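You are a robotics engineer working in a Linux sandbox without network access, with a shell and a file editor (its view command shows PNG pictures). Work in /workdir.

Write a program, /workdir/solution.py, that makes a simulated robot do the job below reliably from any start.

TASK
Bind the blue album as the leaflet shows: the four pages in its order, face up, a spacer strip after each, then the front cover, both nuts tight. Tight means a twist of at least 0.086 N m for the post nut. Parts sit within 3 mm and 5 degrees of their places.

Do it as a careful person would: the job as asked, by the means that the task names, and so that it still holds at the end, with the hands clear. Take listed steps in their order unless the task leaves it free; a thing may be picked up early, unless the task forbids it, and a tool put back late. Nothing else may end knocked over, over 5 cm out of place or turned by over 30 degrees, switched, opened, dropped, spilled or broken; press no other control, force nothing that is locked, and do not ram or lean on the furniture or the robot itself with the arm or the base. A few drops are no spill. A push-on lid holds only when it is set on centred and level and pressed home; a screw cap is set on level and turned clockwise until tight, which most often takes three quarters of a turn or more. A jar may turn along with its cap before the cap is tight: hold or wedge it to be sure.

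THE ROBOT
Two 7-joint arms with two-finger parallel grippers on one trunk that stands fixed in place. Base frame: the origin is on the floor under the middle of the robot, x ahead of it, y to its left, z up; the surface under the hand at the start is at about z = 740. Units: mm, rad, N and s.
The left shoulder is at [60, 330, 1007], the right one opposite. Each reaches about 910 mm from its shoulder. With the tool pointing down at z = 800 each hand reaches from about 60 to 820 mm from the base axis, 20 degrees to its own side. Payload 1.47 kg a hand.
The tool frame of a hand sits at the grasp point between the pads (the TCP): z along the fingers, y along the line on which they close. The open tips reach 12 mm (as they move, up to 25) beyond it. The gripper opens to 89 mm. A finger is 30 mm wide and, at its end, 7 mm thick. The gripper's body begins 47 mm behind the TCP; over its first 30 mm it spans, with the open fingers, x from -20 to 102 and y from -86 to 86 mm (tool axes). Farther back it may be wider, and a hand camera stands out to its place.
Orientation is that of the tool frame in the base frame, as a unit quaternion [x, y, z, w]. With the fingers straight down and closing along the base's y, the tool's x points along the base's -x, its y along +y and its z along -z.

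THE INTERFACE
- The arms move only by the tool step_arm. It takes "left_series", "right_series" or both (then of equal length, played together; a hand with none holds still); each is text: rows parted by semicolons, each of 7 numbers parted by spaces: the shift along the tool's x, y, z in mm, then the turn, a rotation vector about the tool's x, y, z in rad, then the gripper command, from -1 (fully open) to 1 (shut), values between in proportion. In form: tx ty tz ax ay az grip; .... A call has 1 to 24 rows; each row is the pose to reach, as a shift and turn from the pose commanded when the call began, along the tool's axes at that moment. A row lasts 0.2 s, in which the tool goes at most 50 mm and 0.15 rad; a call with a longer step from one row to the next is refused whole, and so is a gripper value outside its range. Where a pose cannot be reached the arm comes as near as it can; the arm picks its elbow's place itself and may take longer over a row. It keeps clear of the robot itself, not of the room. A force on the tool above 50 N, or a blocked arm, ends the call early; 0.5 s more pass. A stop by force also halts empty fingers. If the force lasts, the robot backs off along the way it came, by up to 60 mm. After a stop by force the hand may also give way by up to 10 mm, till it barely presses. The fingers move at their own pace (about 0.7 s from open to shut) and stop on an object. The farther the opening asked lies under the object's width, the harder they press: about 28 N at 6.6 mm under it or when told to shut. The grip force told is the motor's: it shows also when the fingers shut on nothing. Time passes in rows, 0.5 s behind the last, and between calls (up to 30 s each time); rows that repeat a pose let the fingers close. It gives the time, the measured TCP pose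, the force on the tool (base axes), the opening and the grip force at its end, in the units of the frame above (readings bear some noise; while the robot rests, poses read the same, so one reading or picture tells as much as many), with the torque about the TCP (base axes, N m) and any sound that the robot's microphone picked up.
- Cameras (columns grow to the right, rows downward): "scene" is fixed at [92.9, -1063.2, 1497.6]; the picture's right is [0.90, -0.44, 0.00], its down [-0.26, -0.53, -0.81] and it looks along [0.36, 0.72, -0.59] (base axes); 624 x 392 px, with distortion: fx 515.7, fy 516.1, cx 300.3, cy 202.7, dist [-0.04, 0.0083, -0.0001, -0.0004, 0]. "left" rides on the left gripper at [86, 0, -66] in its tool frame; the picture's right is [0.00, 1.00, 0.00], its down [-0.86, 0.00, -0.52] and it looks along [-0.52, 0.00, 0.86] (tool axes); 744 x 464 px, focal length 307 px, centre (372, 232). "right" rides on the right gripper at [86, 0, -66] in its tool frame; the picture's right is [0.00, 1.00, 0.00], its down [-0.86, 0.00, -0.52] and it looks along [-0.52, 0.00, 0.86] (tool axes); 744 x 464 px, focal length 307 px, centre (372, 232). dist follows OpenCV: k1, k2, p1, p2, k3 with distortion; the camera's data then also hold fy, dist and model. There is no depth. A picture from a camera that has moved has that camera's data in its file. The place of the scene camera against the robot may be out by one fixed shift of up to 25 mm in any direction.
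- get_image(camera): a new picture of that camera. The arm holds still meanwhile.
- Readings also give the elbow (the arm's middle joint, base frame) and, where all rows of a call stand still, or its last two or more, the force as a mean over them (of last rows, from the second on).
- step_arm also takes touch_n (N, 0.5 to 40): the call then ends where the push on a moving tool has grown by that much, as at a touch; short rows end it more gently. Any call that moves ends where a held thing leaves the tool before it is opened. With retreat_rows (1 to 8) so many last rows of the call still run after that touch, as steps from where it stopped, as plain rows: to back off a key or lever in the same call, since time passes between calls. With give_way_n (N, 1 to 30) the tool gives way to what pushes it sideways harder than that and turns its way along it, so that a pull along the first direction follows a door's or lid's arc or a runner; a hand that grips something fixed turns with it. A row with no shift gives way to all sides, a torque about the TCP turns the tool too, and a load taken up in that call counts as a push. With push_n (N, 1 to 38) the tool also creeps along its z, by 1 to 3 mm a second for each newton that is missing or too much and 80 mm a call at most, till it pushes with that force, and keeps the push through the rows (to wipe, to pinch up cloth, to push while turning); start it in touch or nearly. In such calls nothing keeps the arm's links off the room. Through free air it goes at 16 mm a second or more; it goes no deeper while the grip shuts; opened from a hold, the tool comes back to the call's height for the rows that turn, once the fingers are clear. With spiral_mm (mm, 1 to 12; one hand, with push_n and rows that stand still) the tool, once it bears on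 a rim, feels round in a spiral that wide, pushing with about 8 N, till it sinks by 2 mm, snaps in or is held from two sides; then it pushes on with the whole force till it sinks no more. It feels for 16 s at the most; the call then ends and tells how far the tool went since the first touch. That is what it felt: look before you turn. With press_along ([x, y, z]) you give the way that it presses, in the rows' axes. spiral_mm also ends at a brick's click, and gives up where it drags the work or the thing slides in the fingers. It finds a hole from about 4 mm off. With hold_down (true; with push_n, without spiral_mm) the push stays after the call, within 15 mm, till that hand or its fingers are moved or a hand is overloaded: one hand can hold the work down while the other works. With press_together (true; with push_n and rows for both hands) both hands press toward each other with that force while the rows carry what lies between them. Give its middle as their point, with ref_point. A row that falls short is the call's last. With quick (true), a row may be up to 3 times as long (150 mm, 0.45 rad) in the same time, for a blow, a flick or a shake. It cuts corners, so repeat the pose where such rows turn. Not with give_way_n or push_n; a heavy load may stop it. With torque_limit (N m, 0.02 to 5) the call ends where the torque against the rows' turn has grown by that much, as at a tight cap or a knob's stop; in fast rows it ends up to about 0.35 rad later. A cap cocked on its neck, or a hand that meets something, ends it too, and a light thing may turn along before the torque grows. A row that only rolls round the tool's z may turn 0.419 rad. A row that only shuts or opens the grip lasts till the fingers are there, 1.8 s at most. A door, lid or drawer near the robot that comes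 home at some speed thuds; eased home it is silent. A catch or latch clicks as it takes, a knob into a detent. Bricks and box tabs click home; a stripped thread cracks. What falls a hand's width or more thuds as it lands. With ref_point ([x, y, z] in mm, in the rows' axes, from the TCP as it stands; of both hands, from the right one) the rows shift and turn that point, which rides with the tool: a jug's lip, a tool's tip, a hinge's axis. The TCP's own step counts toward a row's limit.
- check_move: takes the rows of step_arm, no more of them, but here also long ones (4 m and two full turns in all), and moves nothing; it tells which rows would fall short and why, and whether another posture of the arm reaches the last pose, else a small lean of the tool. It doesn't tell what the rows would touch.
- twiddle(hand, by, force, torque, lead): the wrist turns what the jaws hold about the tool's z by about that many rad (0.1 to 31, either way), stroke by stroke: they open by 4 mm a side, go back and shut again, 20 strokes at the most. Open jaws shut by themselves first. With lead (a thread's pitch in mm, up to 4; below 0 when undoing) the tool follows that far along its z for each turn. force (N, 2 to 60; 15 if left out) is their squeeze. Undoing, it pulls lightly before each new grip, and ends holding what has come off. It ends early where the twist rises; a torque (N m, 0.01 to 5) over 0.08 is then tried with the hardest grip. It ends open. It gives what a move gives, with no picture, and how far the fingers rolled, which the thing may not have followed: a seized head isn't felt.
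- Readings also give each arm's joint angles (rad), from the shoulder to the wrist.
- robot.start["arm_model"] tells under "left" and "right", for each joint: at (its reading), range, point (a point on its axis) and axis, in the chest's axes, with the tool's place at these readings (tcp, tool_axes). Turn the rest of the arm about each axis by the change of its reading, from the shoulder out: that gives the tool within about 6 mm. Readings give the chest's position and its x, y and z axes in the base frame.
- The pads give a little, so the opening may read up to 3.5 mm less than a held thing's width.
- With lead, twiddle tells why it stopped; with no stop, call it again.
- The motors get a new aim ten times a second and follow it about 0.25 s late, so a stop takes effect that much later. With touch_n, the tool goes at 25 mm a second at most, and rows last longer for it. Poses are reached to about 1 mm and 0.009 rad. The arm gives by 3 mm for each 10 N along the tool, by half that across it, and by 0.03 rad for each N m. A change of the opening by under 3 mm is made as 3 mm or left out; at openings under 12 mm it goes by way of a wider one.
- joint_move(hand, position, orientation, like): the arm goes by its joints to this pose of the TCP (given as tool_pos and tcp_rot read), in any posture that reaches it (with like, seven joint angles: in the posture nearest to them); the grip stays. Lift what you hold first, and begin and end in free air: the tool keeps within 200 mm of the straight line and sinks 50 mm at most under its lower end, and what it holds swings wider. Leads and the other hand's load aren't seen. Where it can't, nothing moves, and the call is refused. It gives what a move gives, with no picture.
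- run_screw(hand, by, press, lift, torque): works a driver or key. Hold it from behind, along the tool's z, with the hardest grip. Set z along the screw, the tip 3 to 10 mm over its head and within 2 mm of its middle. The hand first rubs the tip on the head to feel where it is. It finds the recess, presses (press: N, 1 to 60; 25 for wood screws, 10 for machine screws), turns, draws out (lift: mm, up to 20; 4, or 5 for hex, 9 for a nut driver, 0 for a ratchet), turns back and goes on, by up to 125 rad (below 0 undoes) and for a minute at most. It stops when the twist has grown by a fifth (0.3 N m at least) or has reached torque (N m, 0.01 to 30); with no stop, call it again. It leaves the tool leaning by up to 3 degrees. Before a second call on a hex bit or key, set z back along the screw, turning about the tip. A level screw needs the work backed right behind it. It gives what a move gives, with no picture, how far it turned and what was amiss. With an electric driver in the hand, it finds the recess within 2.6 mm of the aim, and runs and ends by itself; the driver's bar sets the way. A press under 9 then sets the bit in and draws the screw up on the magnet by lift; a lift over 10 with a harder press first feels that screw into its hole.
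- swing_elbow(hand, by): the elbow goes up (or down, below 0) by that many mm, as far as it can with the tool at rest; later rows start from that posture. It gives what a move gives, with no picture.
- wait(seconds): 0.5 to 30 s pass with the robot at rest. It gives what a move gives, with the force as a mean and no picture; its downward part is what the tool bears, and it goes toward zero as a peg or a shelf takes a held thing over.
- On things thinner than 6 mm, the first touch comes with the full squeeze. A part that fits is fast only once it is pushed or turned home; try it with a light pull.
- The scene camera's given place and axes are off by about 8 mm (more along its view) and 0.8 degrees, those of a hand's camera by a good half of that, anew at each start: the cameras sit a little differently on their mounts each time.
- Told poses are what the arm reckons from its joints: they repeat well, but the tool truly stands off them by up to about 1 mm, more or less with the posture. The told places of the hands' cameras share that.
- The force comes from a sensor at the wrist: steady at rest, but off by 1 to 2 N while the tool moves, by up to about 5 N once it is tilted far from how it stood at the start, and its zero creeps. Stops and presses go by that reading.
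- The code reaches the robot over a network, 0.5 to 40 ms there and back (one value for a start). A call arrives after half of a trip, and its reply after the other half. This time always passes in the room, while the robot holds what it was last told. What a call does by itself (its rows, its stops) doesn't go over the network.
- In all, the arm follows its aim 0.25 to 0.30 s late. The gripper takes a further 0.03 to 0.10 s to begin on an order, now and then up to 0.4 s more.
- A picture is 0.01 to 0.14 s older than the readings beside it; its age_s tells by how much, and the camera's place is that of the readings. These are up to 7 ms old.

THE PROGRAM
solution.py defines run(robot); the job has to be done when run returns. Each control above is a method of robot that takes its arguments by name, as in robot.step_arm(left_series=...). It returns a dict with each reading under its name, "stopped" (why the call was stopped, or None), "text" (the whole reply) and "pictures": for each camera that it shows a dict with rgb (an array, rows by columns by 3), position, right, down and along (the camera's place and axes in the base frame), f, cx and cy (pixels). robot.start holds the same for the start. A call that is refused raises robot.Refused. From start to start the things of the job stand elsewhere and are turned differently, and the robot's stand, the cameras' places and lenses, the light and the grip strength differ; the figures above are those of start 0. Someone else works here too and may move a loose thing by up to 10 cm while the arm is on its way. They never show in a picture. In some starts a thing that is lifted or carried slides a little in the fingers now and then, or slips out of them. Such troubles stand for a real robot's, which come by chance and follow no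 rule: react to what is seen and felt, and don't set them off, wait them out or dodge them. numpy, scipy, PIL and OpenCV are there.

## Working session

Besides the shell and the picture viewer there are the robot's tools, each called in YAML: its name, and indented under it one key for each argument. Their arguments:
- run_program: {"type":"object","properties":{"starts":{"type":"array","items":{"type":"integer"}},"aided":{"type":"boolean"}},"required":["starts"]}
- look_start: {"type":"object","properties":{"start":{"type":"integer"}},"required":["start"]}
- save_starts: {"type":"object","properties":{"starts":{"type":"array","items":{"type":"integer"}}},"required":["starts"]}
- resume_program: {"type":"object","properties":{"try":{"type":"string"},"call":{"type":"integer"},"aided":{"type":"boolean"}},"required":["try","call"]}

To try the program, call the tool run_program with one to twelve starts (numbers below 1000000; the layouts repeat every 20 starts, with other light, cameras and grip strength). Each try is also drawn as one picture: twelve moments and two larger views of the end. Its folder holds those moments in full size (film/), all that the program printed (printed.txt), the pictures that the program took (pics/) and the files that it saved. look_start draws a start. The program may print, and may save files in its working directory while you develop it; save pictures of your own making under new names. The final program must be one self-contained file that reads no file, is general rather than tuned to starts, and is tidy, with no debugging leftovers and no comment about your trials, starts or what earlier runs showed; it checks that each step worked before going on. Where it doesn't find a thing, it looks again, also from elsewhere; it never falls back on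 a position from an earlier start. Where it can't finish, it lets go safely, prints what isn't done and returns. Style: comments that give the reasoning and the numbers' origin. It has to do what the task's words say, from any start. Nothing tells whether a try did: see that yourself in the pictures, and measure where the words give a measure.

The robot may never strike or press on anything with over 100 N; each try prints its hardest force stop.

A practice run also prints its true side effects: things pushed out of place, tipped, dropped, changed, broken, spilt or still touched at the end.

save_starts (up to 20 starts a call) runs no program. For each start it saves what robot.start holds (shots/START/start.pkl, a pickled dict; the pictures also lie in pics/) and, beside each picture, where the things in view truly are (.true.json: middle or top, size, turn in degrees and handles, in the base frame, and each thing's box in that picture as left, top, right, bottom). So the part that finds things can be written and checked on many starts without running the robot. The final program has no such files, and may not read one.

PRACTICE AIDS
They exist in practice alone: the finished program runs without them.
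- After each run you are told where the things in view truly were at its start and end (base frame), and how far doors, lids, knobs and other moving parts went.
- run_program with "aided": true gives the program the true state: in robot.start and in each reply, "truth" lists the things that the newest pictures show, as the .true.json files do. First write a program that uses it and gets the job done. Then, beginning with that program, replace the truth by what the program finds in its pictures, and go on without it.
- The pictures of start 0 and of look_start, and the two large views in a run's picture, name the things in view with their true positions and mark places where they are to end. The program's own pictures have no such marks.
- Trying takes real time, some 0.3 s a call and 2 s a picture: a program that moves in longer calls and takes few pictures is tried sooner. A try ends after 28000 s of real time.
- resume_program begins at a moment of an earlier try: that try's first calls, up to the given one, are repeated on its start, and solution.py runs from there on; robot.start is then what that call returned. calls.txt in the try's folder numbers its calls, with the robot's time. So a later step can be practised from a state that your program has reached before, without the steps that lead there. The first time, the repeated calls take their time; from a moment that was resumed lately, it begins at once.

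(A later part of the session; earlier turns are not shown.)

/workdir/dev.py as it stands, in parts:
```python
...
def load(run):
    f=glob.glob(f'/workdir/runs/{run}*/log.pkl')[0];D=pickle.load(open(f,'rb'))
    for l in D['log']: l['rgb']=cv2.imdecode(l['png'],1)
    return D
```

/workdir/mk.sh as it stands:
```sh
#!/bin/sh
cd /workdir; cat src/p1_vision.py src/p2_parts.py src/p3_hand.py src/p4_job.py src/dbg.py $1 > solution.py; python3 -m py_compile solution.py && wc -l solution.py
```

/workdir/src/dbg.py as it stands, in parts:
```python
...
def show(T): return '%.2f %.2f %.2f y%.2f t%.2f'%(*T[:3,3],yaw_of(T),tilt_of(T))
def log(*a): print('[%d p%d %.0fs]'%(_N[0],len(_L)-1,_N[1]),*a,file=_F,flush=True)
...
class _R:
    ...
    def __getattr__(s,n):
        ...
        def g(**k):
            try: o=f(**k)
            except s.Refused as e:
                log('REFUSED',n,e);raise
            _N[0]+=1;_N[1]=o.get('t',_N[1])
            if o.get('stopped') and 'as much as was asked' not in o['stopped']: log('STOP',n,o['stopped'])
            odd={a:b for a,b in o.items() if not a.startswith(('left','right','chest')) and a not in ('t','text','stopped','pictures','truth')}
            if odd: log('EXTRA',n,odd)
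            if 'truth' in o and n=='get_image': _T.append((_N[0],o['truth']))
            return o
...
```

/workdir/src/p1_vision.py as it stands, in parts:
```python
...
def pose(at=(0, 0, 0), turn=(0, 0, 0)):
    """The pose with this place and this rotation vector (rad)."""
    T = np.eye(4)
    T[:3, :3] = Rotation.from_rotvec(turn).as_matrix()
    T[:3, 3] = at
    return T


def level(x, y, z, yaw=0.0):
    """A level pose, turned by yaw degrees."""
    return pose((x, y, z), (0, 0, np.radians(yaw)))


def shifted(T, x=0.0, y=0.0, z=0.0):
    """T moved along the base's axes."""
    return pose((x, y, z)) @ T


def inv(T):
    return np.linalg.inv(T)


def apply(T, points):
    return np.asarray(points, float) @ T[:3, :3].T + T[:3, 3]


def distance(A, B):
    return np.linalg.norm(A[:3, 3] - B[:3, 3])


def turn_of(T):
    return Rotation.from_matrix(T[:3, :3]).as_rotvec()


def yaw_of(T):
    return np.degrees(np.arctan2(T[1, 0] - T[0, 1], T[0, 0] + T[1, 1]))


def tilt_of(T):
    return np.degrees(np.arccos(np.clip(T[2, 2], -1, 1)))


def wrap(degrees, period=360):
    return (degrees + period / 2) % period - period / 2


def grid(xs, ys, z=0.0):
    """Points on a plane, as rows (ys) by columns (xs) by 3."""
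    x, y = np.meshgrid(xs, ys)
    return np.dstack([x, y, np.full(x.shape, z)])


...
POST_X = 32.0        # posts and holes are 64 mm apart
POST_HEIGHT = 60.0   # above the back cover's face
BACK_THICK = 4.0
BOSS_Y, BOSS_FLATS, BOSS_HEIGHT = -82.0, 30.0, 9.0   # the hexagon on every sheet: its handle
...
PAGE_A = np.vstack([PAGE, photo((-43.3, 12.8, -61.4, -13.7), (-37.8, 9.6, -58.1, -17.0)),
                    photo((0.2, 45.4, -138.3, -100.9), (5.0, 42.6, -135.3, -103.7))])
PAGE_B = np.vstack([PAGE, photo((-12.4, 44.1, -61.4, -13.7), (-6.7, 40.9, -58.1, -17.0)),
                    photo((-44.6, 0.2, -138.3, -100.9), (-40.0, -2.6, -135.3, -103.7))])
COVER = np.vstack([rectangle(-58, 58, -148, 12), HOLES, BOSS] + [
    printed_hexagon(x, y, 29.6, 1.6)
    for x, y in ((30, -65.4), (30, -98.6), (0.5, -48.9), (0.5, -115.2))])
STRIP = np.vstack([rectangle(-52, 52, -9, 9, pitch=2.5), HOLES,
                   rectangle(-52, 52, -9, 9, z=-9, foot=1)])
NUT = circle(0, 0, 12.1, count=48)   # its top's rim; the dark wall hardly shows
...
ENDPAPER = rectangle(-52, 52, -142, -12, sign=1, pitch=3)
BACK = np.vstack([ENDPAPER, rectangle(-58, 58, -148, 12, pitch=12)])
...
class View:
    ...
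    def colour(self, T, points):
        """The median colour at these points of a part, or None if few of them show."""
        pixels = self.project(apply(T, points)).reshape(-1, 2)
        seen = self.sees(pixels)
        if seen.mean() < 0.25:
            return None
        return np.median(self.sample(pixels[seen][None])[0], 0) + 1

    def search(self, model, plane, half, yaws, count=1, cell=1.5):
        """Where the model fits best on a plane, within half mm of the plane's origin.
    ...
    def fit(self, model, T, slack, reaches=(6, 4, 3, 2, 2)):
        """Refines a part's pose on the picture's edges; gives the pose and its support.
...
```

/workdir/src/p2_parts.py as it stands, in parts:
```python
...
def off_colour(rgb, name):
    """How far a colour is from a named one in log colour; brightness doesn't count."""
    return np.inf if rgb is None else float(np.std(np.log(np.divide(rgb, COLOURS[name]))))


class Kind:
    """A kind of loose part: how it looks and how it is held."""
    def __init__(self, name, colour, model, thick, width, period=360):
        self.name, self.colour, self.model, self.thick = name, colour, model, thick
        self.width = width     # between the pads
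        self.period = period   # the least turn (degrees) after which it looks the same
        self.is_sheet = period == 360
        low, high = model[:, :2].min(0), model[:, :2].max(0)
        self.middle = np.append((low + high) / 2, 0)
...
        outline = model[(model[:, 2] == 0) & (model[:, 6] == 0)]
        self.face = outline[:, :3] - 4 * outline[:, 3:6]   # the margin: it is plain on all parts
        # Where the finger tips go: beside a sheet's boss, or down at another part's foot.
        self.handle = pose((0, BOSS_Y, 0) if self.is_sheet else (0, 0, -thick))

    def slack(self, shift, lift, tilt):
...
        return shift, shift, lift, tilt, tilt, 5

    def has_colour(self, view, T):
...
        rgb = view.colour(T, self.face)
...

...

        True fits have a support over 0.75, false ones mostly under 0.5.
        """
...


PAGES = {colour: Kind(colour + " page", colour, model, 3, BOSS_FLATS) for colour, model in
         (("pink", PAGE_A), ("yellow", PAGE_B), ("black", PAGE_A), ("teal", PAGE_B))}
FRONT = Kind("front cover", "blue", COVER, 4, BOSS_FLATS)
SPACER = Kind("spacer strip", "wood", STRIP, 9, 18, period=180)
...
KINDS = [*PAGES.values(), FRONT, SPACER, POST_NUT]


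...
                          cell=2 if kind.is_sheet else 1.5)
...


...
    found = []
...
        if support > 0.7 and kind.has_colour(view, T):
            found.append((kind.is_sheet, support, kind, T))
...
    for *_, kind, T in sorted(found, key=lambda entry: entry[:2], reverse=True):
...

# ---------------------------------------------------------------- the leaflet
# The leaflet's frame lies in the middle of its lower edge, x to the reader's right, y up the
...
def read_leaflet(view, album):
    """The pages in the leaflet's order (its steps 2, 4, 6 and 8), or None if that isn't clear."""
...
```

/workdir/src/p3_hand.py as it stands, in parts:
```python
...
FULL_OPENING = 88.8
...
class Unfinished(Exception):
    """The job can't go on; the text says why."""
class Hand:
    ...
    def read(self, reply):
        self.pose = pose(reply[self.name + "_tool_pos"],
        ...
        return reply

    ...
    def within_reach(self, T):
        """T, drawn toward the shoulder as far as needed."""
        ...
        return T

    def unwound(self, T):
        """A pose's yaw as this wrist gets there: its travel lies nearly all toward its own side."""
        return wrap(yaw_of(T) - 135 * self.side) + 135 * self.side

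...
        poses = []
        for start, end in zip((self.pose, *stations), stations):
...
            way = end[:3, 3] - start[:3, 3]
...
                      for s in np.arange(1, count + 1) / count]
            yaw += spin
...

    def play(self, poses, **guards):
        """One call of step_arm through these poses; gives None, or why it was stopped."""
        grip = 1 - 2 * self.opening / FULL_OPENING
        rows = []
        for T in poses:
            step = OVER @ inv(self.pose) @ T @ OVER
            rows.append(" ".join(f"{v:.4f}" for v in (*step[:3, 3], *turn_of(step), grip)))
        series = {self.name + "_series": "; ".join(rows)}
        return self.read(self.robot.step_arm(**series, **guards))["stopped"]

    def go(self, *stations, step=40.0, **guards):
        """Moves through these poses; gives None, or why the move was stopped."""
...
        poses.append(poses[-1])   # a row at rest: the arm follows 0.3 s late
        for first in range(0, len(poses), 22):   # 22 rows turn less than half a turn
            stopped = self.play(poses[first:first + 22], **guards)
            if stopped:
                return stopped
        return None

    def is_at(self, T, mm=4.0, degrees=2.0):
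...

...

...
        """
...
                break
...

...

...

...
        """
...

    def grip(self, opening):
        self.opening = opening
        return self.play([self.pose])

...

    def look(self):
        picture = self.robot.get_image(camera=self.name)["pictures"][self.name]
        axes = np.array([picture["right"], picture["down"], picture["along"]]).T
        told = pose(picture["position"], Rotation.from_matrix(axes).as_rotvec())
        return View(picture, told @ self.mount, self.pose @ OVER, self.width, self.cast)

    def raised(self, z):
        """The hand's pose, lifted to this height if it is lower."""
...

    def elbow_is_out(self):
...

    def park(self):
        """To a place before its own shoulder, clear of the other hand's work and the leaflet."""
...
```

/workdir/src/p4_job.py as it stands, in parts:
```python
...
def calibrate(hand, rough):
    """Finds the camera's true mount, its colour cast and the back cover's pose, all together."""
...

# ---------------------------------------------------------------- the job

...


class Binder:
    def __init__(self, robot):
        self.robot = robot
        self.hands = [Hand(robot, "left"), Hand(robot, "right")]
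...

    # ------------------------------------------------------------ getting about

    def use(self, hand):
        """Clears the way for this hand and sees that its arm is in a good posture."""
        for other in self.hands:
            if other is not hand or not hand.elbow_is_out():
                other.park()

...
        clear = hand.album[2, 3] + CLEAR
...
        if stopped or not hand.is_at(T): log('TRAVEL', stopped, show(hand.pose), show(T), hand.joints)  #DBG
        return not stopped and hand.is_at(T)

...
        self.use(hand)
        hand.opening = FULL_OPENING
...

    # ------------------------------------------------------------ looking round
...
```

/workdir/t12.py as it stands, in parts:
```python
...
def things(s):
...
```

```bash
cd /workdir && python3 - <<'E'
s=open('src/dbg.py').read()
s=s.replace("('left_','right_','chest')","('left','right','chest')")
open('src/dbg.py','w').write(s)

s=open('src/p2_parts.py').read()
i=s.index('    def has_colour');j=s.index('# ---------------------------------------------------------------- the leaflet')
s=s[:i]+'''    def has_colour(self, view, T):
        """Whether the part at T has this kind's colour. Light and shade shift one by up to 0.06."""
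        rgb = view.colour(T, self.face)
        nearest = min(off_colour(rgb, kind.colour) for kind in KINDS)
        return off_colour(rgb, self.colour) < min(nearest + 0.03, 0.15)

    def confirm(self, view, T, slack, reaches=(10, 6, 4, 3, 2, 2)):
        """The part's pose if it lies near T, else None.

        True fits have a support over 0.75, false ones mostly under 0.5.
        """
        T, support = view.fit(self.model, T, self.slack(*slack), reaches)
        log('confirm', self.name, round(support, 2), show(T), self.has_colour(view, T))  #DBG
        return T if support > 0.65 and self.has_colour(view, T) else None


PAGES = {colour: Kind(colour + " page", colour, model, 3, BOSS_FLATS) for colour, model in
         (("pink", PAGE_A), ("yellow", PAGE_B), ("black", PAGE_A), ("teal", PAGE_B))}
FRONT = Kind("front cover", "blue", COVER, 4, BOSS_FLATS)
SPACER = Kind("spacer strip", "wood", STRIP, 9, 18, period=180)
POST_NUT = Kind("post nut", "steel", NUT, 16, 24.5, period=4)
KINDS = [*PAGES.values(), FRONT, SPACER, POST_NUT]


def candidates(view, kind, plane, half, count):
    """Scored guesses at parts whose top lies in this plane, within half mm of its origin."""
    guesses = view.search(kind.model, plane, half, range(0, kind.period, 4), count,
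                          cell=2 if kind.is_sheet else 1.5)
    # A nut scores over 0.65; the squares of the board's grid, which are as wide, up to 0.45.
    return [guess for guess in guesses if kind is not POST_NUT or guess[0] > 0.55]


def best_fits(view, guesses, slack, reaches):
    """Fits (kind, pose) guesses; of those that hold up, the best one claims each place."""
    found = []
    for kind, T in guesses:
        T, support = view.fit(kind.model, T, kind.slack(*slack), reaches)
        if support > 0.7 and kind.has_colour(view, T):
            found.append((kind.is_sheet, support, kind, T))
    parts = []   # sheets go first, as their spines can pass for strips
    for *_, kind, T in sorted(found, key=lambda entry: entry[:2], reverse=True):
        if all(distance(T, other) > 17 for _, other in parts):
            parts.append((kind, T))
    return parts


def find_lying(view, centre, half):
    """All parts that lie level within half mm of centre, a pose on the surface that bears them."""
    guesses = [(kind, T) for kind in KINDS for _, T in candidates(
        view, kind, centre @ pose((0, 0, kind.thick)), half, 2 if kind.is_sheet else 5)]
    return best_fits(view, guesses, (5, 1, 1), (6, 4, 3, 2, 2))


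def find_askew(view, kind, centre, heights):
    """Parts of one kind round centre that may lie on other things: higher, and tilted."""
    leans = [(0, 0, 0)]
    if kind is not POST_NUT:
        leans += [np.radians(tilt) * np.array([np.cos(way), np.sin(way), 0]) for tilt in (12, 24)
                  for way in np.arange(8) * np.pi / 4]
    scored = [guess for height, lean in itertools.product(heights, leans) for guess in
              candidates(view, kind, centre @ pose((0, 0, height + kind.thick), lean), 90, 2)]
    scored.sort(key=lambda guess: -guess[0])
    return best_fits(view, [(kind, T) for _, T in scored[:20]], (5, 10, 8), (12, 8, 6, 4, 3, 2, 2))


'''+s[j:]
s=s.replace('''        return shift, shift, lift, tilt, tilt, 5 if self.period > 90 else 0.01
''','''        if self.period < 90:
            return shift, shift, lift, 0.3, 0.3, 0.01
        return shift, shift, lift, tilt, tilt, 5
''').replace('''"""How far a fit may move it; a nut's rim tells nothing about its turn."""''','''"""How far a fit may move it; a nut's small, round rim tells little of tilt or turn."""''')
s=s.replace('''        self.middle = np.append((low + high) / 2, 0)
''','''        self.middle = np.append((low + high) / 2, 0)
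        self.corners = grid(*np.array([low, high]).T).reshape(-1, 3)
''')
open('src/p2_parts.py','w').write(s)

s=open('src/p3_hand.py').read()
i=s.index('    def unwound');j=s.index('    def play')
s=s[:i]+'''    def unwound(self, T):
        """A pose's yaw as this wrist gets there: its travel lies nearly all toward its own side."""
        return wrap(yaw_of(T) - 135 * self.side) + 135 * self.side

    def path(self, stations, step):
        """Poses from here through the stations, step mm and 0.13 rad apart at most."""
        # The last joint reads about -2.3 at a yaw of 0; that tells which way the wrist is wound.
        wound = self.side * np.degrees(self.joints[6] + 2.3)
        yaw = wound + wrap(yaw_of(self.pose) - wound)
        poses = []
        for start, end in zip((self.pose, *stations), stations):
            spin = wrap(yaw_of(end) - yaw)
            if abs(spin) > 15:
                spin = self.unwound(end) - yaw
            lean, last_lean = (turn_of(level(0, 0, 0, -yaw_of(T)) @ T) for T in (start, end))
            turn = np.hypot(np.radians(spin), np.linalg.norm(last_lean - lean))
            way = end[:3, 3] - start[:3, 3]
            count = int(max(np.linalg.norm(way) / step, turn / 0.13)) + 1
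            poses += [level(*(start[:3, 3] + s * way), yaw + s * spin)
                      @ pose(turn=lean + s * (last_lean - lean))
                      for s in np.arange(1, count + 1) / count]
            yaw += spin
        return poses

'''+s[j:]
s=s.replace('''        poses = []
        for start, end in zip((self.pose, *stations), stations):
            poses += self.between(start, end, step)
        poses.append(poses[-1])   # a row at rest: the arm follows 0.3 s late
''','''        poses = self.path(stations, step)
        poses.append(poses[-1])   # a row at rest: the arm follows 0.3 s late
''')
i=s.index('    def settle');j=s.index('    def grip')
s=s[:i]+'''    def settle(self, T, point=(0, 0, 0)):
        """Moves to T, so that this point, which rides with the hand, is as true as can be had.

        The arm follows its aim in steps of about 1 mm and half a degree, and the readings show
        them. So half a step is what can be asked for in the end.
        """
        stopped = self.go(T)
        for tolerance in (0.35, 0.45, 0.5, 0.55, 0.6, 0.7):
            miss = apply(T, point) - apply(self.pose, point)
            square = self.is_at(T, np.inf, 0.45)
            if stopped or (square and np.abs(miss[:2]).max() < tolerance):
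                break
            stopped = self.go(shifted(self.pose, *miss) if square else T)
        return self.is_at(T, 2.5, 1.2)

    def lower(self, z, step, touch_n):
        """Straight down to this height or to a touch; tells whether it got (nearly) there."""
        self.go(shifted(self.pose, z=z - self.pose[2, 3]), step=step, touch_n=touch_n)
        return self.pose[2, 3] < z + 1.5

    def rub(self, radius):
        """Rises 1.5 mm from a touch and circles down by 3: a hole that caught slips over its post.

        The robot's own spiral presses with 8 N, which would lever a sheet out of the fingers.
        """
        angles = np.arange(20) * np.pi / 4
        self.play([shifted(self.pose, radius * np.cos(a), radius * np.sin(a), z)
                   for a, z in zip(angles, np.linspace(1.5, -1.5, 20))]
                  + 2 * [shifted(self.pose, z=-1.5)])

'''+s[j:]
open('src/p3_hand.py','w').write(s)

s=open('src/p4_job.py').read()
i=s.index('# ---------------------------------------------------------------- the job')
s=s[:i]+'''# ---------------------------------------------------------------- the job

CLEAR = 110.0     # TCP height over the back cover at which finger tips and load pass the posts
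TIP = 25.5        # TCP to finger tips that close on a part
NUT_SPARE = 4.0   # the tips stay this far above a nut's foot, so they never rub the cover
TWIST = 0.15      # N m: well over the 0.086 asked for, and half of what the thread bears
ATTEMPTS = 12     # for each part


class Binder:
    def __init__(self, robot):
        self.robot = robot
        self.hands = [Hand(robot, "left"), Hand(robot, "right")]
        self.loose = []   # (kind, pose) of the loose parts as last seen
        self.bound = []   # (kind, pose in the back cover's frame) of what is on the posts
        self.load = None  # (hand, kind, hold, the pose it was taken from) while a part is held

    # ------------------------------------------------------------ getting about

    def use(self, hand):
        """Clears the way for this hand and sees that its arm is in a good posture."""
        for other in self.hands:
            if other is not hand or not hand.elbow_is_out():
                other.park()

    def travel(self, hand, T, step=40.0):
        """To T, on a way above the posts; tells whether the hand got there."""
        clear = hand.album[2, 3] + CLEAR
        stopped = hand.go(hand.raised(max(clear, T[2, 3])), shifted(T, z=max(clear - T[2, 3], 0)),
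                          T, step=step)
        if stopped or not hand.is_at(T): log('TRAVEL', stopped, show(hand.pose), show(T), hand.joints)  #DBG
        return not stopped and hand.is_at(T)

    def look_at(self, hand, point, height, yaw=0):
        """A picture with this point well clear of the fingers; the TCP is height mm over it."""
        self.use(hand)
        hand.opening = FULL_OPENING
        self.travel(hand, hand.within_reach(level(*point, yaw) @ pose((10, 0, height))))
        return hand.look()

    # ------------------------------------------------------------ looking round

    def find_back_cover(self):
        """The back cover's rough pose, from an uncalibrated camera."""
        for hand, x, y in itertools.product(self.hands, (480, 400), (0, 180)):
            self.use(hand)
            hand.go(level(x, y * hand.side, 980))
            view = hand.look()
            # The board is 9 mm thick and lies on the surface at z = 740.
            for _, T in view.search(BACK, level(x + 40, y * hand.side, 749 + BACK_THICK), 220,
                                    range(0, 180, 4), count=3, cell=2):
                T, support = view.fit(ENDPAPER, T, (10, 10, 3, 1, 1, 5), (8, 6, 4, 3, 2, 2))
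                # The endpaper looks the same both ways round. Beside it, the end with the posts
                # is cover for 24 mm and the other for 6; the cover is bluer than the board.
                ends = [(A, view.colour(A, grid(range(-20, 21, 5), (-2, 2, 6))))
                        for A in (T, T @ level(0, -154, 0, 180))]
                log('back', round(support, 2), show(T), [e[1] for e in ends])  #DBG
                if support > 0.85 and all(rgb is not None for _, rgb in ends):
                    T, _ = max(ends, key=lambda end: end[1][2] / end[1][1])
                    return level(*T[:3, 3], yaw_of(T))
        raise Unfinished("the back cover wasn't found")

    def get_bearings(self):
        """Calibrates both hands and reads the leaflet; gives the pages in its order."""
        for hand in self.hands:
            hand.opening = FULL_OPENING
            hand.park()
        rough, order = self.find_back_cover(), None
        for hand in self.hands:
            self.use(hand)
            if not (calibrate(hand, rough) or calibrate(hand, rough)):
                raise Unfinished(f"the {hand.name} camera couldn't be calibrated")
            for aside in (0, 120, -120):
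                if not order:
                    # Tipped up far enough that the steps show above the fingers.
                    hand.go(hand.within_reach(pose(rough[:3, 3] + (10, aside - 70, 270),
                                                   (0, np.radians(-42), 0))))
                    order = read_leaflet(hand.look(), hand.album)
            self.scan(hand, hand.album[:3, 3] + (-160, 250 * hand.side - 68, 0))
        if not order:
            raise Unfinished("the leaflet couldn't be read")
        return order

    def note(self, hand, seen):
        """Enters parts in the list of loose ones, in place of what it said about them."""
        seen = [(kind, T) for kind, T in seen if not any(
            kind is other and distance(T, hand.album @ place) < 7 for other, place in self.bound)]
        log('seen', [(k.colour, show(T)) for k, T in seen])  #DBG
        self.loose = seen + [(kind, T) for kind, T in self.loose if not any(
            kind is other and (kind.is_sheet or distance(T, U) < 17) for other, U in seen)]
        return seen

    def scan(self, hand, point, yaw=0):
        """Looks over the board round a point."""
        centre = level(*point[:2], hand.album[2, 3] - BACK_THICK)
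        view = self.look_at(hand, centre[:3, 3], 205, yaw)
        seen = find_lying(view, centre, 290)
        # What shows in the album's place is its top, seen as if it lay lower.
        self.note(hand, [(kind, T) for kind, T in seen if np.any(
            np.abs(apply(inv(hand.album) @ T, kind.middle) - (0, -68, 0))[:2] > (58, 80))])

    def find_fallen(self, hand, kind, point):
        """Looks for a part that left the fingers over this point, and may lie on other things."""
        centre = level(*point[:2], hand.album[2, 3] - BACK_THICK)
        for yaw in (0, 90, 45):
            view = self.look_at(hand, centre[:3, 3], 215, yaw * hand.side)
            for heights in ((0, 12), (26, 40, 54, 66)):
                seen = self.note(hand, find_askew(view, kind, centre, heights))
                if any(np.linalg.norm((apply(T, kind.middle) - point)[:2]) < 70 for _, T in seen):
                    return

    def recall(self, kind):
        """Takes a part of this kind off the list; looks over the whole board if there is none."""
        lookouts = [(hand, x, y, yaw) for x, y, yaw in
                    ((-160, 250, 0), (-40, 330, 0), (-120, 70, 0), (-20, 160, 0), (-250, 330, 0),
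                     (-250, 120, 0), (-80, 130, 90), (-80, 330, 90)) for hand in self.hands]
        while not any(other is kind for other, _ in self.loose):
            if not lookouts:
                raise Unfinished(f"no {kind.name} was found")
            hand, x, y, yaw = lookouts.pop(0)
            self.scan(hand, hand.album[:3, 3] + (x, y * hand.side - 68, 0), yaw * hand.side)
        # The highest goes first: one that has fallen on other things is in their way.
        index = max((T[2, 3] // 5 if T[2, 3] > self.hands[0].album[2, 3] + kind.thick else 0, -n)
                    for n, (other, T) in enumerate(self.loose) if other is kind)[1]
        return self.loose.pop(-index)[1]

    # ------------------------------------------------------------ picking up

    def plan(self, kind, T, place):
        """The hand that suits both the part at T and its place, the part's pose, and the hold.

        A strip or nut looks the same when turned, so its pose is turned to suit the wrist.
        """
        hands = sorted(self.hands, key=lambda hand: -hand.side * T[1, 3])
        # Leaning about the line of closing draws the wrist back, which lengthens the reach.
        for lean, hand in itertools.product((0,) if kind is POST_NUT else (0, 7, 14), hands):
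            options = []
            for turn in range(0, 360, 180 if kind is SPACER else 60):
                turned = level(0, 0, 0, turn)
                part, handle = (T, kind.handle @ turned) if kind.is_sheet else (T @ turned,
                                                                                kind.handle)
                # The tips are 30 mm wide, so a leaning hand stands on their corners.
                hold = handle @ pose(turn=(0, np.radians(-lean), 0)) \\
                    @ pose((0, 0, TIP + 15 * np.tan(np.radians(lean))))
                ends = [shifted(E, z=hand.album[2, 3] + CLEAR - E[2, 3])
                        for E in (part @ hold, hand.album @ place @ hold)]
                yaws = np.array([hand.side * hand.unwound(E) for E in ends])
                if max(map(hand.overreach, ends)) < 0 and -20 < yaws.min() and yaws.max() < 270:
                    options.append((np.abs(yaws).sum(), turn, part, hold))
            if options:
                return (hand, *min(options)[2:])
        raise Unfinished(f"no arm reaches both the {kind.name} and the album")

    def fetch(self, kind, place):
        """One try at picking up a part of this kind; tells whether it is in the hand."""
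        hand, T, hold = self.plan(kind, self.recall(kind), place)
        log('FETCH', kind.name, hand.name, show(T), 'hold', show(hold))  #DBG
        self.use(hand)
        point = apply(T, kind.middle)
        # Two looks on the way down, as someone may move the part meanwhile. The fingers open
        # 7 mm a side, which keeps them off neighbours and posts.
        for height, opening in ((85, FULL_OPENING), (22, kind.width + 14)):
            hand.opening = opening
            over = shifted(T @ hold, z=height)
            if not (self.travel(hand, over) if height > 50 else hand.settle(over)):
                self.loose.append((kind, T))
                hand.park()
                return False
            askew = tilt_of(T) > 1.5 or T[2, 3] > hand.album[2, 3] + kind.thick
            T = kind.confirm(hand.look(), T, (5, 4, 4) if askew else (5, 1, 1))
            if T is None:
                self.scan(hand, point)
                return False
        if self.grasp(hand, kind, T @ hold):
            self.load = hand, kind, inv(T) @ hand.pose, T
            self.lift()
            return True
        self.open_and_rise(hand, kind)
        self.find_fallen(hand, kind, point)
        return False

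    def grasp(self, hand, kind, grasp):
        """Goes down till the tips touch, for the deepest hold, and shuts; tells whether it holds."""
        hand.go(grasp @ pose((0, 0, 7)), step=8, touch_n=4)
        if kind is POST_NUT:
            hand.settle(grasp @ pose((0, 0, NUT_SPARE)))
        else:
            hand.go(grasp @ pose((0, 0, -4)), step=2, touch_n=3)
        log('down', show(inv(grasp) @ hand.pose), hand.force)  #DBG
        # Standing on a page beside the part is no harm; higher up, the tips are on the part.
        if (inv(grasp) @ hand.pose)[2, 3] > 5.5:
            return False
        hand.grip(0)
        log('grip', hand.width, show(inv(grasp) @ hand.pose), hand.force)  #DBG
        return hand.holds(kind.width)

    def lift(self):
        """Levels the held part about its highest corner, so none of it sinks, and lifts it."""
        hand, kind, hold, T = self.load
        corner = max(kind.corners, key=lambda corner: apply(T, corner)[2])
        flat = level(*apply(T, corner), yaw_of(T)) @ pose(-corner) @ hold
        clear = max(hand.album[2, 3] + CLEAR, flat[2, 3] + 20)
        hand.go(flat, shifted(flat, z=clear - flat[2, 3]), step=20)

    def measure_hold(self):
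        """Looks how the part sits in the fingers now; tells whether it is there and was seen."""
        hand, kind, hold, origin = self.load
        if not hand.holds(kind.width):
            return False
        view = hand.look()
        # A part that slides goes down, so the fit also starts from lower poses.
        fits = [view.fit(kind.model, shifted(hand.pose @ inv(hold), z=-sunk), kind.slack(3, 2, 3),
                         (12, 8, 6, 4, 3, 2, 2)) for sunk in (0, 2.5, 5)]
        T, support = max(fits, key=lambda fit: fit[1])
        log('in hand', [round(f[1], 2) for f in fits], show(inv(T) @ hand.pose))  #DBG
        if support > 0.55:
            self.load = hand, kind, inv(T) @ hand.pose, origin
        return support > 0.55

    def open_and_rise(self, hand, kind):
        hand.grip(kind.width + 14)
        self.load = None
        hand.go(hand.raised(max(hand.album[2, 3] + CLEAR, hand.pose[2, 3] + 30)), step=20)

    def put_back(self):
        """Sets the held part down where it was taken from, if it is still in the fingers."""
        hand, kind, hold, origin = self.load
        if hand.holds(kind.width):
            self.travel(hand, shifted(origin @ hold, z=15), step=25)
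        if hand.holds(kind.width):
            hand.lower(hand.pose[2, 3] - 20, step=2, touch_n=3)
        point = apply(hand.pose @ inv(hold), kind.middle)
        self.open_and_rise(hand, kind)
        return point

    # ------------------------------------------------------------ putting on

    def over_posts(self, place):
        """Brings the held part 2.5 mm over the posts' tips; tells whether it is there."""
        hand, kind, hold, _ = self.load
        seat = hand.album @ place
        above = shifted(seat, z=POST_HEIGHT + kind.thick + 2.5 - place[2, 3])
        if not (hand.holds(kind.width) and self.travel(hand, shifted(above, z=18) @ hold, step=25)
                and self.measure_hold()):
            return False
        now = self.load[2]
        # Far askew in the fingers, the part would bring the hand down on the posts.
        if distance(now, hold) > 10 or tilt_of(now @ inv(hold)) > 7:
            return False
        return hand.settle(above @ now, inv(now)[:3, 3])

    def depth(self):
        """How far the held part's underside, at the posts, is below their tips."""
        hand, kind, hold, _ = self.load
        return hand.album[2, 3] + POST_HEIGHT + kind.thick - (hand.pose @ inv(hold))[2, 3]

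    def work_down(self, depth, step, touch_n):
        """Lowers the held part to this depth, rubbing where it catches; tells whether it did."""
        hand, kind, _, _ = self.load
        for radius in (0, 1.0, 1.0, 1.5, 2.0):
            if radius:
                hand.rub(radius)
            if not hand.holds(kind.width):
                return False
            if self.depth() < depth - 1.5:
                hand.lower(hand.pose[2, 3] - (depth - self.depth()), step, touch_n)
            log('work', radius, round(depth, 1), round(self.depth(), 1), show(inv(hand.album) @ hand.pose @ inv(self.load[2])), hand.force)  #DBG
            if self.depth() > depth - 1.5:
                return hand.holds(kind.width)
        return False

    def thread(self, place):
        """Lowers the held sheet or strip over the posts; tells whether it came down on the stack."""
        hand, kind, _, _ = self.load
        full = POST_HEIGHT + kind.thick - place[2, 3]
        for _ in range(3):
            if not self.over_posts(place):
                return False
            # Slowly past the tips and the seam 8 mm under them; the holes clear by 0.7 mm. A sheet
            # that catches may tilt in the fingers before much is felt, so the camera checks.
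            entered = self.work_down(min(11, full - 1), step=1.2, touch_n=2.5)
            if self.measure_hold() and entered and self.depth() > 8.5:
                if self.work_down(full - 1.5, step=4, touch_n=4):
                    hand.lower(hand.pose[2, 3] - (full + 2 - self.depth()), step=1.5, touch_n=2.5)
                    log('seat', round(self.depth() - full, 1), hand.force)  #DBG
                    return True
        return False

    def screw_on(self, place):
        """Sets the held nut on its post and turns it; tells whether it came tight."""
        hand, kind, _, _ = self.load
        # Unscrewed, a nut takes in 2.5 mm of the post.
        if not (self.over_posts(place) and self.work_down(3, step=1, touch_n=3)):
            return False
        hand.lower(hand.pose[2, 3] - 3, step=1, touch_n=3)
        log('nut on', round(self.depth(), 1), hand.force)  #DBG
        if not hand.holds(kind.width):
            return False
        self.load = None
        # The thread has a pitch of 1 mm and about 6 turns to go. It is tight when the twist is
        # reached and a second try turns it no further.
        for _ in range(8):
            reply = hand.read(self.robot.twiddle(hand=hand.name, by=22, torque=TWIST, lead=1.0))
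            hand.opening = kind.width + 14
            if "twist" in (reply["stopped"] or "") and reply["fingers rolled"] < 0.2:
                return True
            # The strokes leave the hand a little askew.
            hand.settle(level(*apply(hand.album, place[:3, 3])[:2], hand.pose[2, 3],
                              yaw_of(hand.pose)))
            if kind.confirm(hand.look(), shifted(hand.album @ place, z=2), (1, 3, 0)) is None:
                break
        return False

    def is_at_place(self, hand, kind, place):
        """Looks whether a part is at this place on the posts: within 2.5 mm and degrees."""
        seat = hand.album @ place
        view = self.look_at(hand, apply(seat, kind.middle) + (0, 0 if kind.is_sheet else -20, 0), 125)
        T = kind.confirm(view, seat, (2, 2, 2), (6, 4, 3, 2, 2))
        if T is not None: log('seated?', show(inv(seat) @ T))  #DBG
        return (T is not None and distance(T, seat) < 2.5 and tilt_of(T) < 2.5
                and abs(yaw_of(inv(seat) @ T)) < 2.5)

    def add(self, kind, x=0.0):
        """Puts one part on the posts (a nut on the post at x), whatever slips on the way."""
        height = sum(other.thick for other, _ in self.bound if other is not POST_NUT)
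        place = pose((x, 0, height + kind.thick))
        for _ in range(ATTEMPTS):
            if not self.fetch(kind, place):
                continue
            hand = self.load[0]
            fast = self.screw_on(place) if kind is POST_NUT else self.thread(place)
            if fast or not self.load:
                point = apply(hand.album @ place, kind.middle)
                self.open_and_rise(hand, kind)
            else:
                point = self.put_back()
            # A sheet or strip that slipped on the posts may have landed right by itself.
            if (fast or kind is not POST_NUT) and self.is_at_place(hand, kind, place):
                self.bound.append((kind, place))
                return
            log('FALLEN', kind.name, point)  #DBG
            self.find_fallen(hand, kind, point)
        raise Unfinished(f"the {kind.name} couldn't be put on")

    def bind(self):
        for page in self.get_bearings():
            self.add(page)
            self.add(SPACER)
        self.add(FRONT)
        self.add(POST_NUT, POST_X)
        self.add(POST_NUT, -POST_X)

    def clear_away(self):
        if self.load:
            self.put_back()
        for hand in self.hands:
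            hand.park()


def run(robot):
    binder = Binder(robot)
    try:
        binder.bind()
        print("The album is bound and both nuts are tight.")
    except Unfinished as trouble:
        print("Not done:", trouble, "- on the posts so far:", [kind.name for kind, _ in binder.bound])
    binder.clear_away()
'''
open('src/p4_job.py','w').write(s)
s=open('src/p3_hand.py').read()
s=s.replace('''    def look(self):''','''    def holds(self, width):
        """Whether the shut fingers stand at a part of this width."""
        return self.opening == 0 and abs(self.width - width) < 2.5

    def look(self):''')
open('src/p3_hand.py','w').write(s)
E
./mk.sh
```

```text
1074 solution.py
```

run_program:
  starts: [22,25,31]

```text
start 22: the program ran to its end; ended at 740 s after 345 calls; force stops 0; side effects: none; picture: runs/015_start22/film.png
truly, at the start (base frame, mm): pink page middle [385.0, -264.0, 755.0], turned -88.0 degrees; spacer strip middle [398.0, -408.0, 753.0], turned 80.0 degrees; yellow page middle [540.0, 166.0, 755.0], turned -93.0 degrees; spacer strip middle [385.0, 295.0, 753.0], turned -92.0 degrees; black page middle [540.0, -264.0, 755.0], turned -92.0 degrees; spacer strip middle [540.0, -395.0, 753.0], turned -93.0 degrees; teal page middle [385.0, 166.0, 755.0], turned -87.0 degrees; spacer strip middle [540.0, 295.0, 753.0], turned -88.0 degrees; front cover middle [372.0, -50.0, 755.0], turned -92.0 degrees; post nut middle [448.0, -163.0, 757.0], turned -90.0 degrees; post nut middle [448.0, 63.0, 757.0], turned -90.0 degrees; grey project board middle [460.0, -50.0, 747.0], turned -90.0 degrees; back cover middle [535.0, -50.0, 781.0], turned -90.0 degrees; album leaflet middle [764.0, -119.0, 873.0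], turned -96.0 degrees
truly, at the end (base frame, mm): pink page middle [535.0, -49.0, 759.0], turned -90.0 degrees; yellow page middle [534.0, -49.0, 771.0], turned -90.0 degrees; spacer strip middle [534.0, 18.0, 784.0], turned -90.0 degrees; black page middle [536.0, -49.0, 783.0], turned -90.0 degrees; spacer strip middle [534.0, 18.0, 772.0], turned -90.0 degrees; teal page middle [535.0, -48.0, 795.0], turned -90.0 degrees; front cover middle [535.0, -49.0, 807.0], turned -90.0 degrees; post nut middle [439.0, -156.0, 760.0], turned -104.0 degrees; post nut middle [567.0, 19.0, 813.0], turned -111.0 degrees; grey project board middle [460.0, -50.0, 747.0], turned -90.0 degrees; back cover middle [535.0, -49.0, 781.0], turned -90.0 degrees; napkin middle [730.0, 511.0, 767.0], its own corners [[629.0, 617.0, 785.0], [667.0, 480.0, 740.0], [822.0, 416.0, 748.0], [881.0, 497.0, 755.0]], 23% lying open
Not done: no arm reaches both the post nut and the album - on the posts so far: ['pink page', 'spacer strip', 'yellow page', 'spacer strip', 'black page', 'spacer strip', 'teal page', 'spacer strip', 'front cover', 'post nut']

start 25: the program ran to its end; ended at 81 s after 50 calls; force stops 0; side effects: none; picture: runs/015_start25/film.png
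truly, at the start (base frame, mm): pink page middle [335.0, -114.0, 755.0], turned -88.0 degrees; spacer strip middle [335.0, -245.0, 753.0], turned -87.0 degrees; yellow page middle [490.0, 316.0, 755.0], turned -93.0 degrees; spacer strip middle [335.0, 445.0, 753.0], turned -92.0 degrees; black page middle [490.0, -114.0, 755.0], turned -92.0 degrees; spacer strip middle [490.0, -245.0, 753.0], turned -93.0 degrees; teal page middle [335.0, 316.0, 755.0], turned -87.0 degrees; spacer strip middle [499.0, 429.0, 753.0], turned 79.0 degrees; front cover middle [322.0, 100.0, 755.0], turned -92.0 degrees; post nut middle [398.0, -13.0, 757.0], turned -90.0 degrees; post nut middle [398.0, 213.0, 757.0], turned -90.0 degrees; back cover middle [485.0, 100.0, 781.0], turned -90.0 degrees; grey project board middle [410.0, 100.0, 747.0], turned -90.0 degrees; album leaflet middle [745.0, 57.0, 873.0], turned -75.0 degrees; napkin middle [680.0, 661.0, 767.0], its own corners [[578.0, 767.0, 785.0], [617.0, 630.0, 740.0], [772.0, 566.0, 748.0], [831.0, 647.0, 755.0]], 23% lying open
truly, at the end (base frame, mm): pink page middle [335.0, -114.0, 755.0], turned -88.0 degrees; spacer strip middle [335.0, -245.0, 753.0], turned -87.0 degrees; yellow page middle [490.0, 316.0, 755.0], turned -93.0 degrees; spacer strip middle [335.0, 445.0, 753.0], turned -92.0 degrees; black page middle [490.0, -114.0, 755.0], turned -92.0 degrees; spacer strip middle [490.0, -245.0, 753.0], turned -93.0 degrees; teal page middle [335.0, 316.0, 755.0], turned -87.0 degrees; spacer strip middle [499.0, 429.0, 753.0], turned 79.0 degrees; front cover middle [322.0, 100.0, 755.0], turned -92.0 degrees; post nut middle [398.0, -13.0, 757.0], turned -90.0 degrees; post nut middle [398.0, 213.0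, 757.0], turned -90.0 degrees; grey project board middle [410.0, 100.0, 747.0], turned -90.0 degrees; back cover middle [485.0, 100.0, 781.0], turned -90.0 degrees
Not done: the right camera couldn't be calibrated - on the posts so far: []

start 31: the program ran to its end; ended at 302 s after 204 calls; force stops 0; side effects: none; picture: runs/015_start31/film.png
truly, at the start (base frame, mm): pink page middle [435.0, -314.0, 755.0], turned -88.0 degrees; spacer strip middle [451.0, -454.0, 753.0], turned 54.0 degrees; yellow page middle [590.0, 116.0, 755.0], turned -93.0 degrees; spacer strip middle [465.0, 251.0, 753.0], turned -115.0 degrees; black page middle [590.0, -314.0, 755.0], turned -92.0 degrees; spacer strip middle [590.0, -445.0, 753.0], turned -93.0 degrees; teal page middle [435.0, 116.0, 755.0], turned -87.0 degrees; spacer strip middle [590.0, 245.0, 753.0], turned -88.0 degrees; front cover middle [422.0, -100.0, 755.0], turned -92.0 degrees; post nut middle [498.0, -213.0, 757.0], turned -90.0 degrees; post nut middle [498.0, 13.0, 757.0], turned -90.0 degrees; grey project board middle [510.0, -100.0, 747.0], turned -90.0 degrees; back cover middle [585.0, -100.0, 781.0], turned -90.0 degrees
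truly, at the end (base frame, mm): pink page middle [584.0, -100.0, 759.0], turned -90.0 degrees; spacer strip middle [451.0, -454.0, 753.0], turned 54.0 degrees; yellow page middle [590.0, 116.0, 755.0], turned -93.0 degrees; spacer strip middle [465.0, 251.0, 753.0], turned -115.0 degrees; black page middle [590.0, -314.0, 755.0], turned -92.0 degrees; spacer strip middle [590.0, -445.0, 753.0], turned -93.0 degrees; teal page middle [435.0, 116.0, 755.0], turned -87.0 degrees; spacer strip middle [590.0, 245.0, 753.0], turned -88.0 degrees; front cover middle [422.0, -100.0, 755.0], turned -92.0 degrees; post nut middle [498.0, -213.0, 757.0], turned -90.0 degrees; post nut middle [498.0, 13.0, 757.0], turned -90.0 degrees; grey project board middle [510.0, -100.0, 747.0], turned -90.0 degrees; back cover middle [585.0, -100.0, 781.0], turned -90.0 degrees; napkin middle [781.0, 461.0, 767.0], its own corners [[679.0, 567.0, 785.0], [717.0, 430.0, 740.0], [872.0, 366.0, 748.0], [931.0, 447.0, 755.0]], 23% lying open
Not done: the spacer strip couldn't be put on - on the posts so far: ['pink page']
```

```bash
cd /workdir; ls; ls runs | tail -20; wc -l src/*.py; cat mk.sh; cat runs/015_start25/dbg.txt | tail -30
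```

```text
__pycache__
ba.py
ba2.py
base.py
cal7.pkl
dev.py
ex1.py
ex2.py
ex3.py
mk.sh
mont.py
mount1.pkl
o1.py
o2.py
o3.py
o9.pkl
pics
poses1.pkl
runs
shots
solution.py
src
start0
t1.py
t10.py
t11.py
t12.py
t13.py
t14.py
t2.py
t3.py
t4.py
t5.py
t6.py
t7.py
t8.py
t9.py
tab.py
v
005_start1
006_start1
007_start0
007_start11
007_start14
007_start18
007_start4
007_start6
008_start4
009_start11
009_start4
009_start5
010_start4
011_start4
012_start4
013_start4
014_start4
015_start22
015_start25
015_start31
   36 src/dbg.py
    8 src/e1.py
   22 src/e2.py
    9 src/e3.py
   48 src/exp.py
  284 src/p1_vision.py
  156 src/p2_parts.py
  172 src/p3_hand.py
  426 src/p4_job.py
    4 src/st10.py
   13 src/x.py
 1178 total
#!/bin/sh
cd /workdir; cat src/p1_vision.py src/p2_parts.py src/p3_hand.py src/p4_job.py src/dbg.py $1 > solution.py; python3 -m py_compile solution.py && wc -l solution.py
[20 p7 34s] near 1.0 485.71 168.70 753.95 y0.01 t0.15
[22 p7 36s] EXTRA get_image {'taken': ''}
[22 p8 36s] leaflet 0.7 653.31 33.02 740.95 y-75.00 t60.00 [[0.5, 0.04, 0.0, 0.02], [0.0, 0.51, 0.0, 0.0], [0.0, 0.04, 0.38, 0.01], [0.0, 0.0, 0.01, 0.44]]
[24 p8 41s] EXTRA get_image {'taken': ''}
[24 p9 41s] seen [('teal', '331.62 383.18 752.60 y3.03 t0.34'), ('yellow', '493.46 383.24 752.34 y-3.02 t0.21'), ('blue', '325.04 168.13 753.35 y-2.42 t0.74'), ('steel', '397.31 214.24 766.04 y-0.00 t0.03'), ('wood', '498.27 429.03 758.78 y169.43 t0.45'), ('wood', '335.17 445.21 758.72 y-1.96 t0.52')]
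[27 p9 49s] EXTRA get_image {'taken': ''}
[27 p10 49s] cal 0.75 [-0.47  0.66  1.32  1.99 -0.73  1.1  -1.96]
[29 p10 51s] EXTRA get_image {'taken': ''}
[29 p11 51s] cal 0.8 [ 0.54  1.05  0.86  0.97 -0.86  1.75 -1.91]
[31 p11 53s] EXTRA get_image {'taken': ''}
[31 p12 53s] cal 0.74 [-0.47  0.44  1.32  2.3  -1.05  0.51 -1.52]
[33 p12 57s] EXTRA get_image {'taken': ''}
[33 p13 57s] cal 1.0 [-0.04  0.43  0.89  2.09 -0.49  0.52  0.11]
[35 p13 60s] EXTRA get_image {'taken': ''}
[35 p14 60s] cal 1.0 [ 0.08  0.93  0.98  1.35 -0.62  1.16 -1.05]
[37 p14 62s] EXTRA get_image {'taken': ''}
[37 p15 62s] cal 0.81 [ 0.19  0.93  1.1   1.4  -0.83  1.31 -1.82]
[39 p15 64s] EXTRA get_image {'taken': ''}
[39 p16 64s] cal 1.0 [-0.48  0.68  1.35  1.99 -0.75  1.12 -1.94]
[41 p16 66s] EXTRA get_image {'taken': ''}
[41 p17 66s] cal 0.65 [ 0.53  1.05  0.88  0.98 -0.87  1.75 -1.9 ]
[43 p17 68s] EXTRA get_image {'taken': ''}
[43 p18 68s] cal 0.74 [-0.5   0.48  1.36  2.3  -1.1   0.55 -1.5 ]
[45 p18 72s] EXTRA get_image {'taken': ''}
[45 p19 72s] cal 1.0 [-0.07  0.45  0.93  2.09 -0.56  0.53  0.15]
[47 p19 75s] EXTRA get_image {'taken': ''}
[47 p20 75s] cal 0.68 [ 0.07  0.96  1.02  1.35 -0.65  1.18 -1.04]
[49 p20 78s] EXTRA get_image {'taken': ''}
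[49 p21 78s] cal 0.81 [ 0.18  0.95  1.13  1.39 -0.86  1.33 -1.8 ]
[50 p21 81s] END 7.935053037
```

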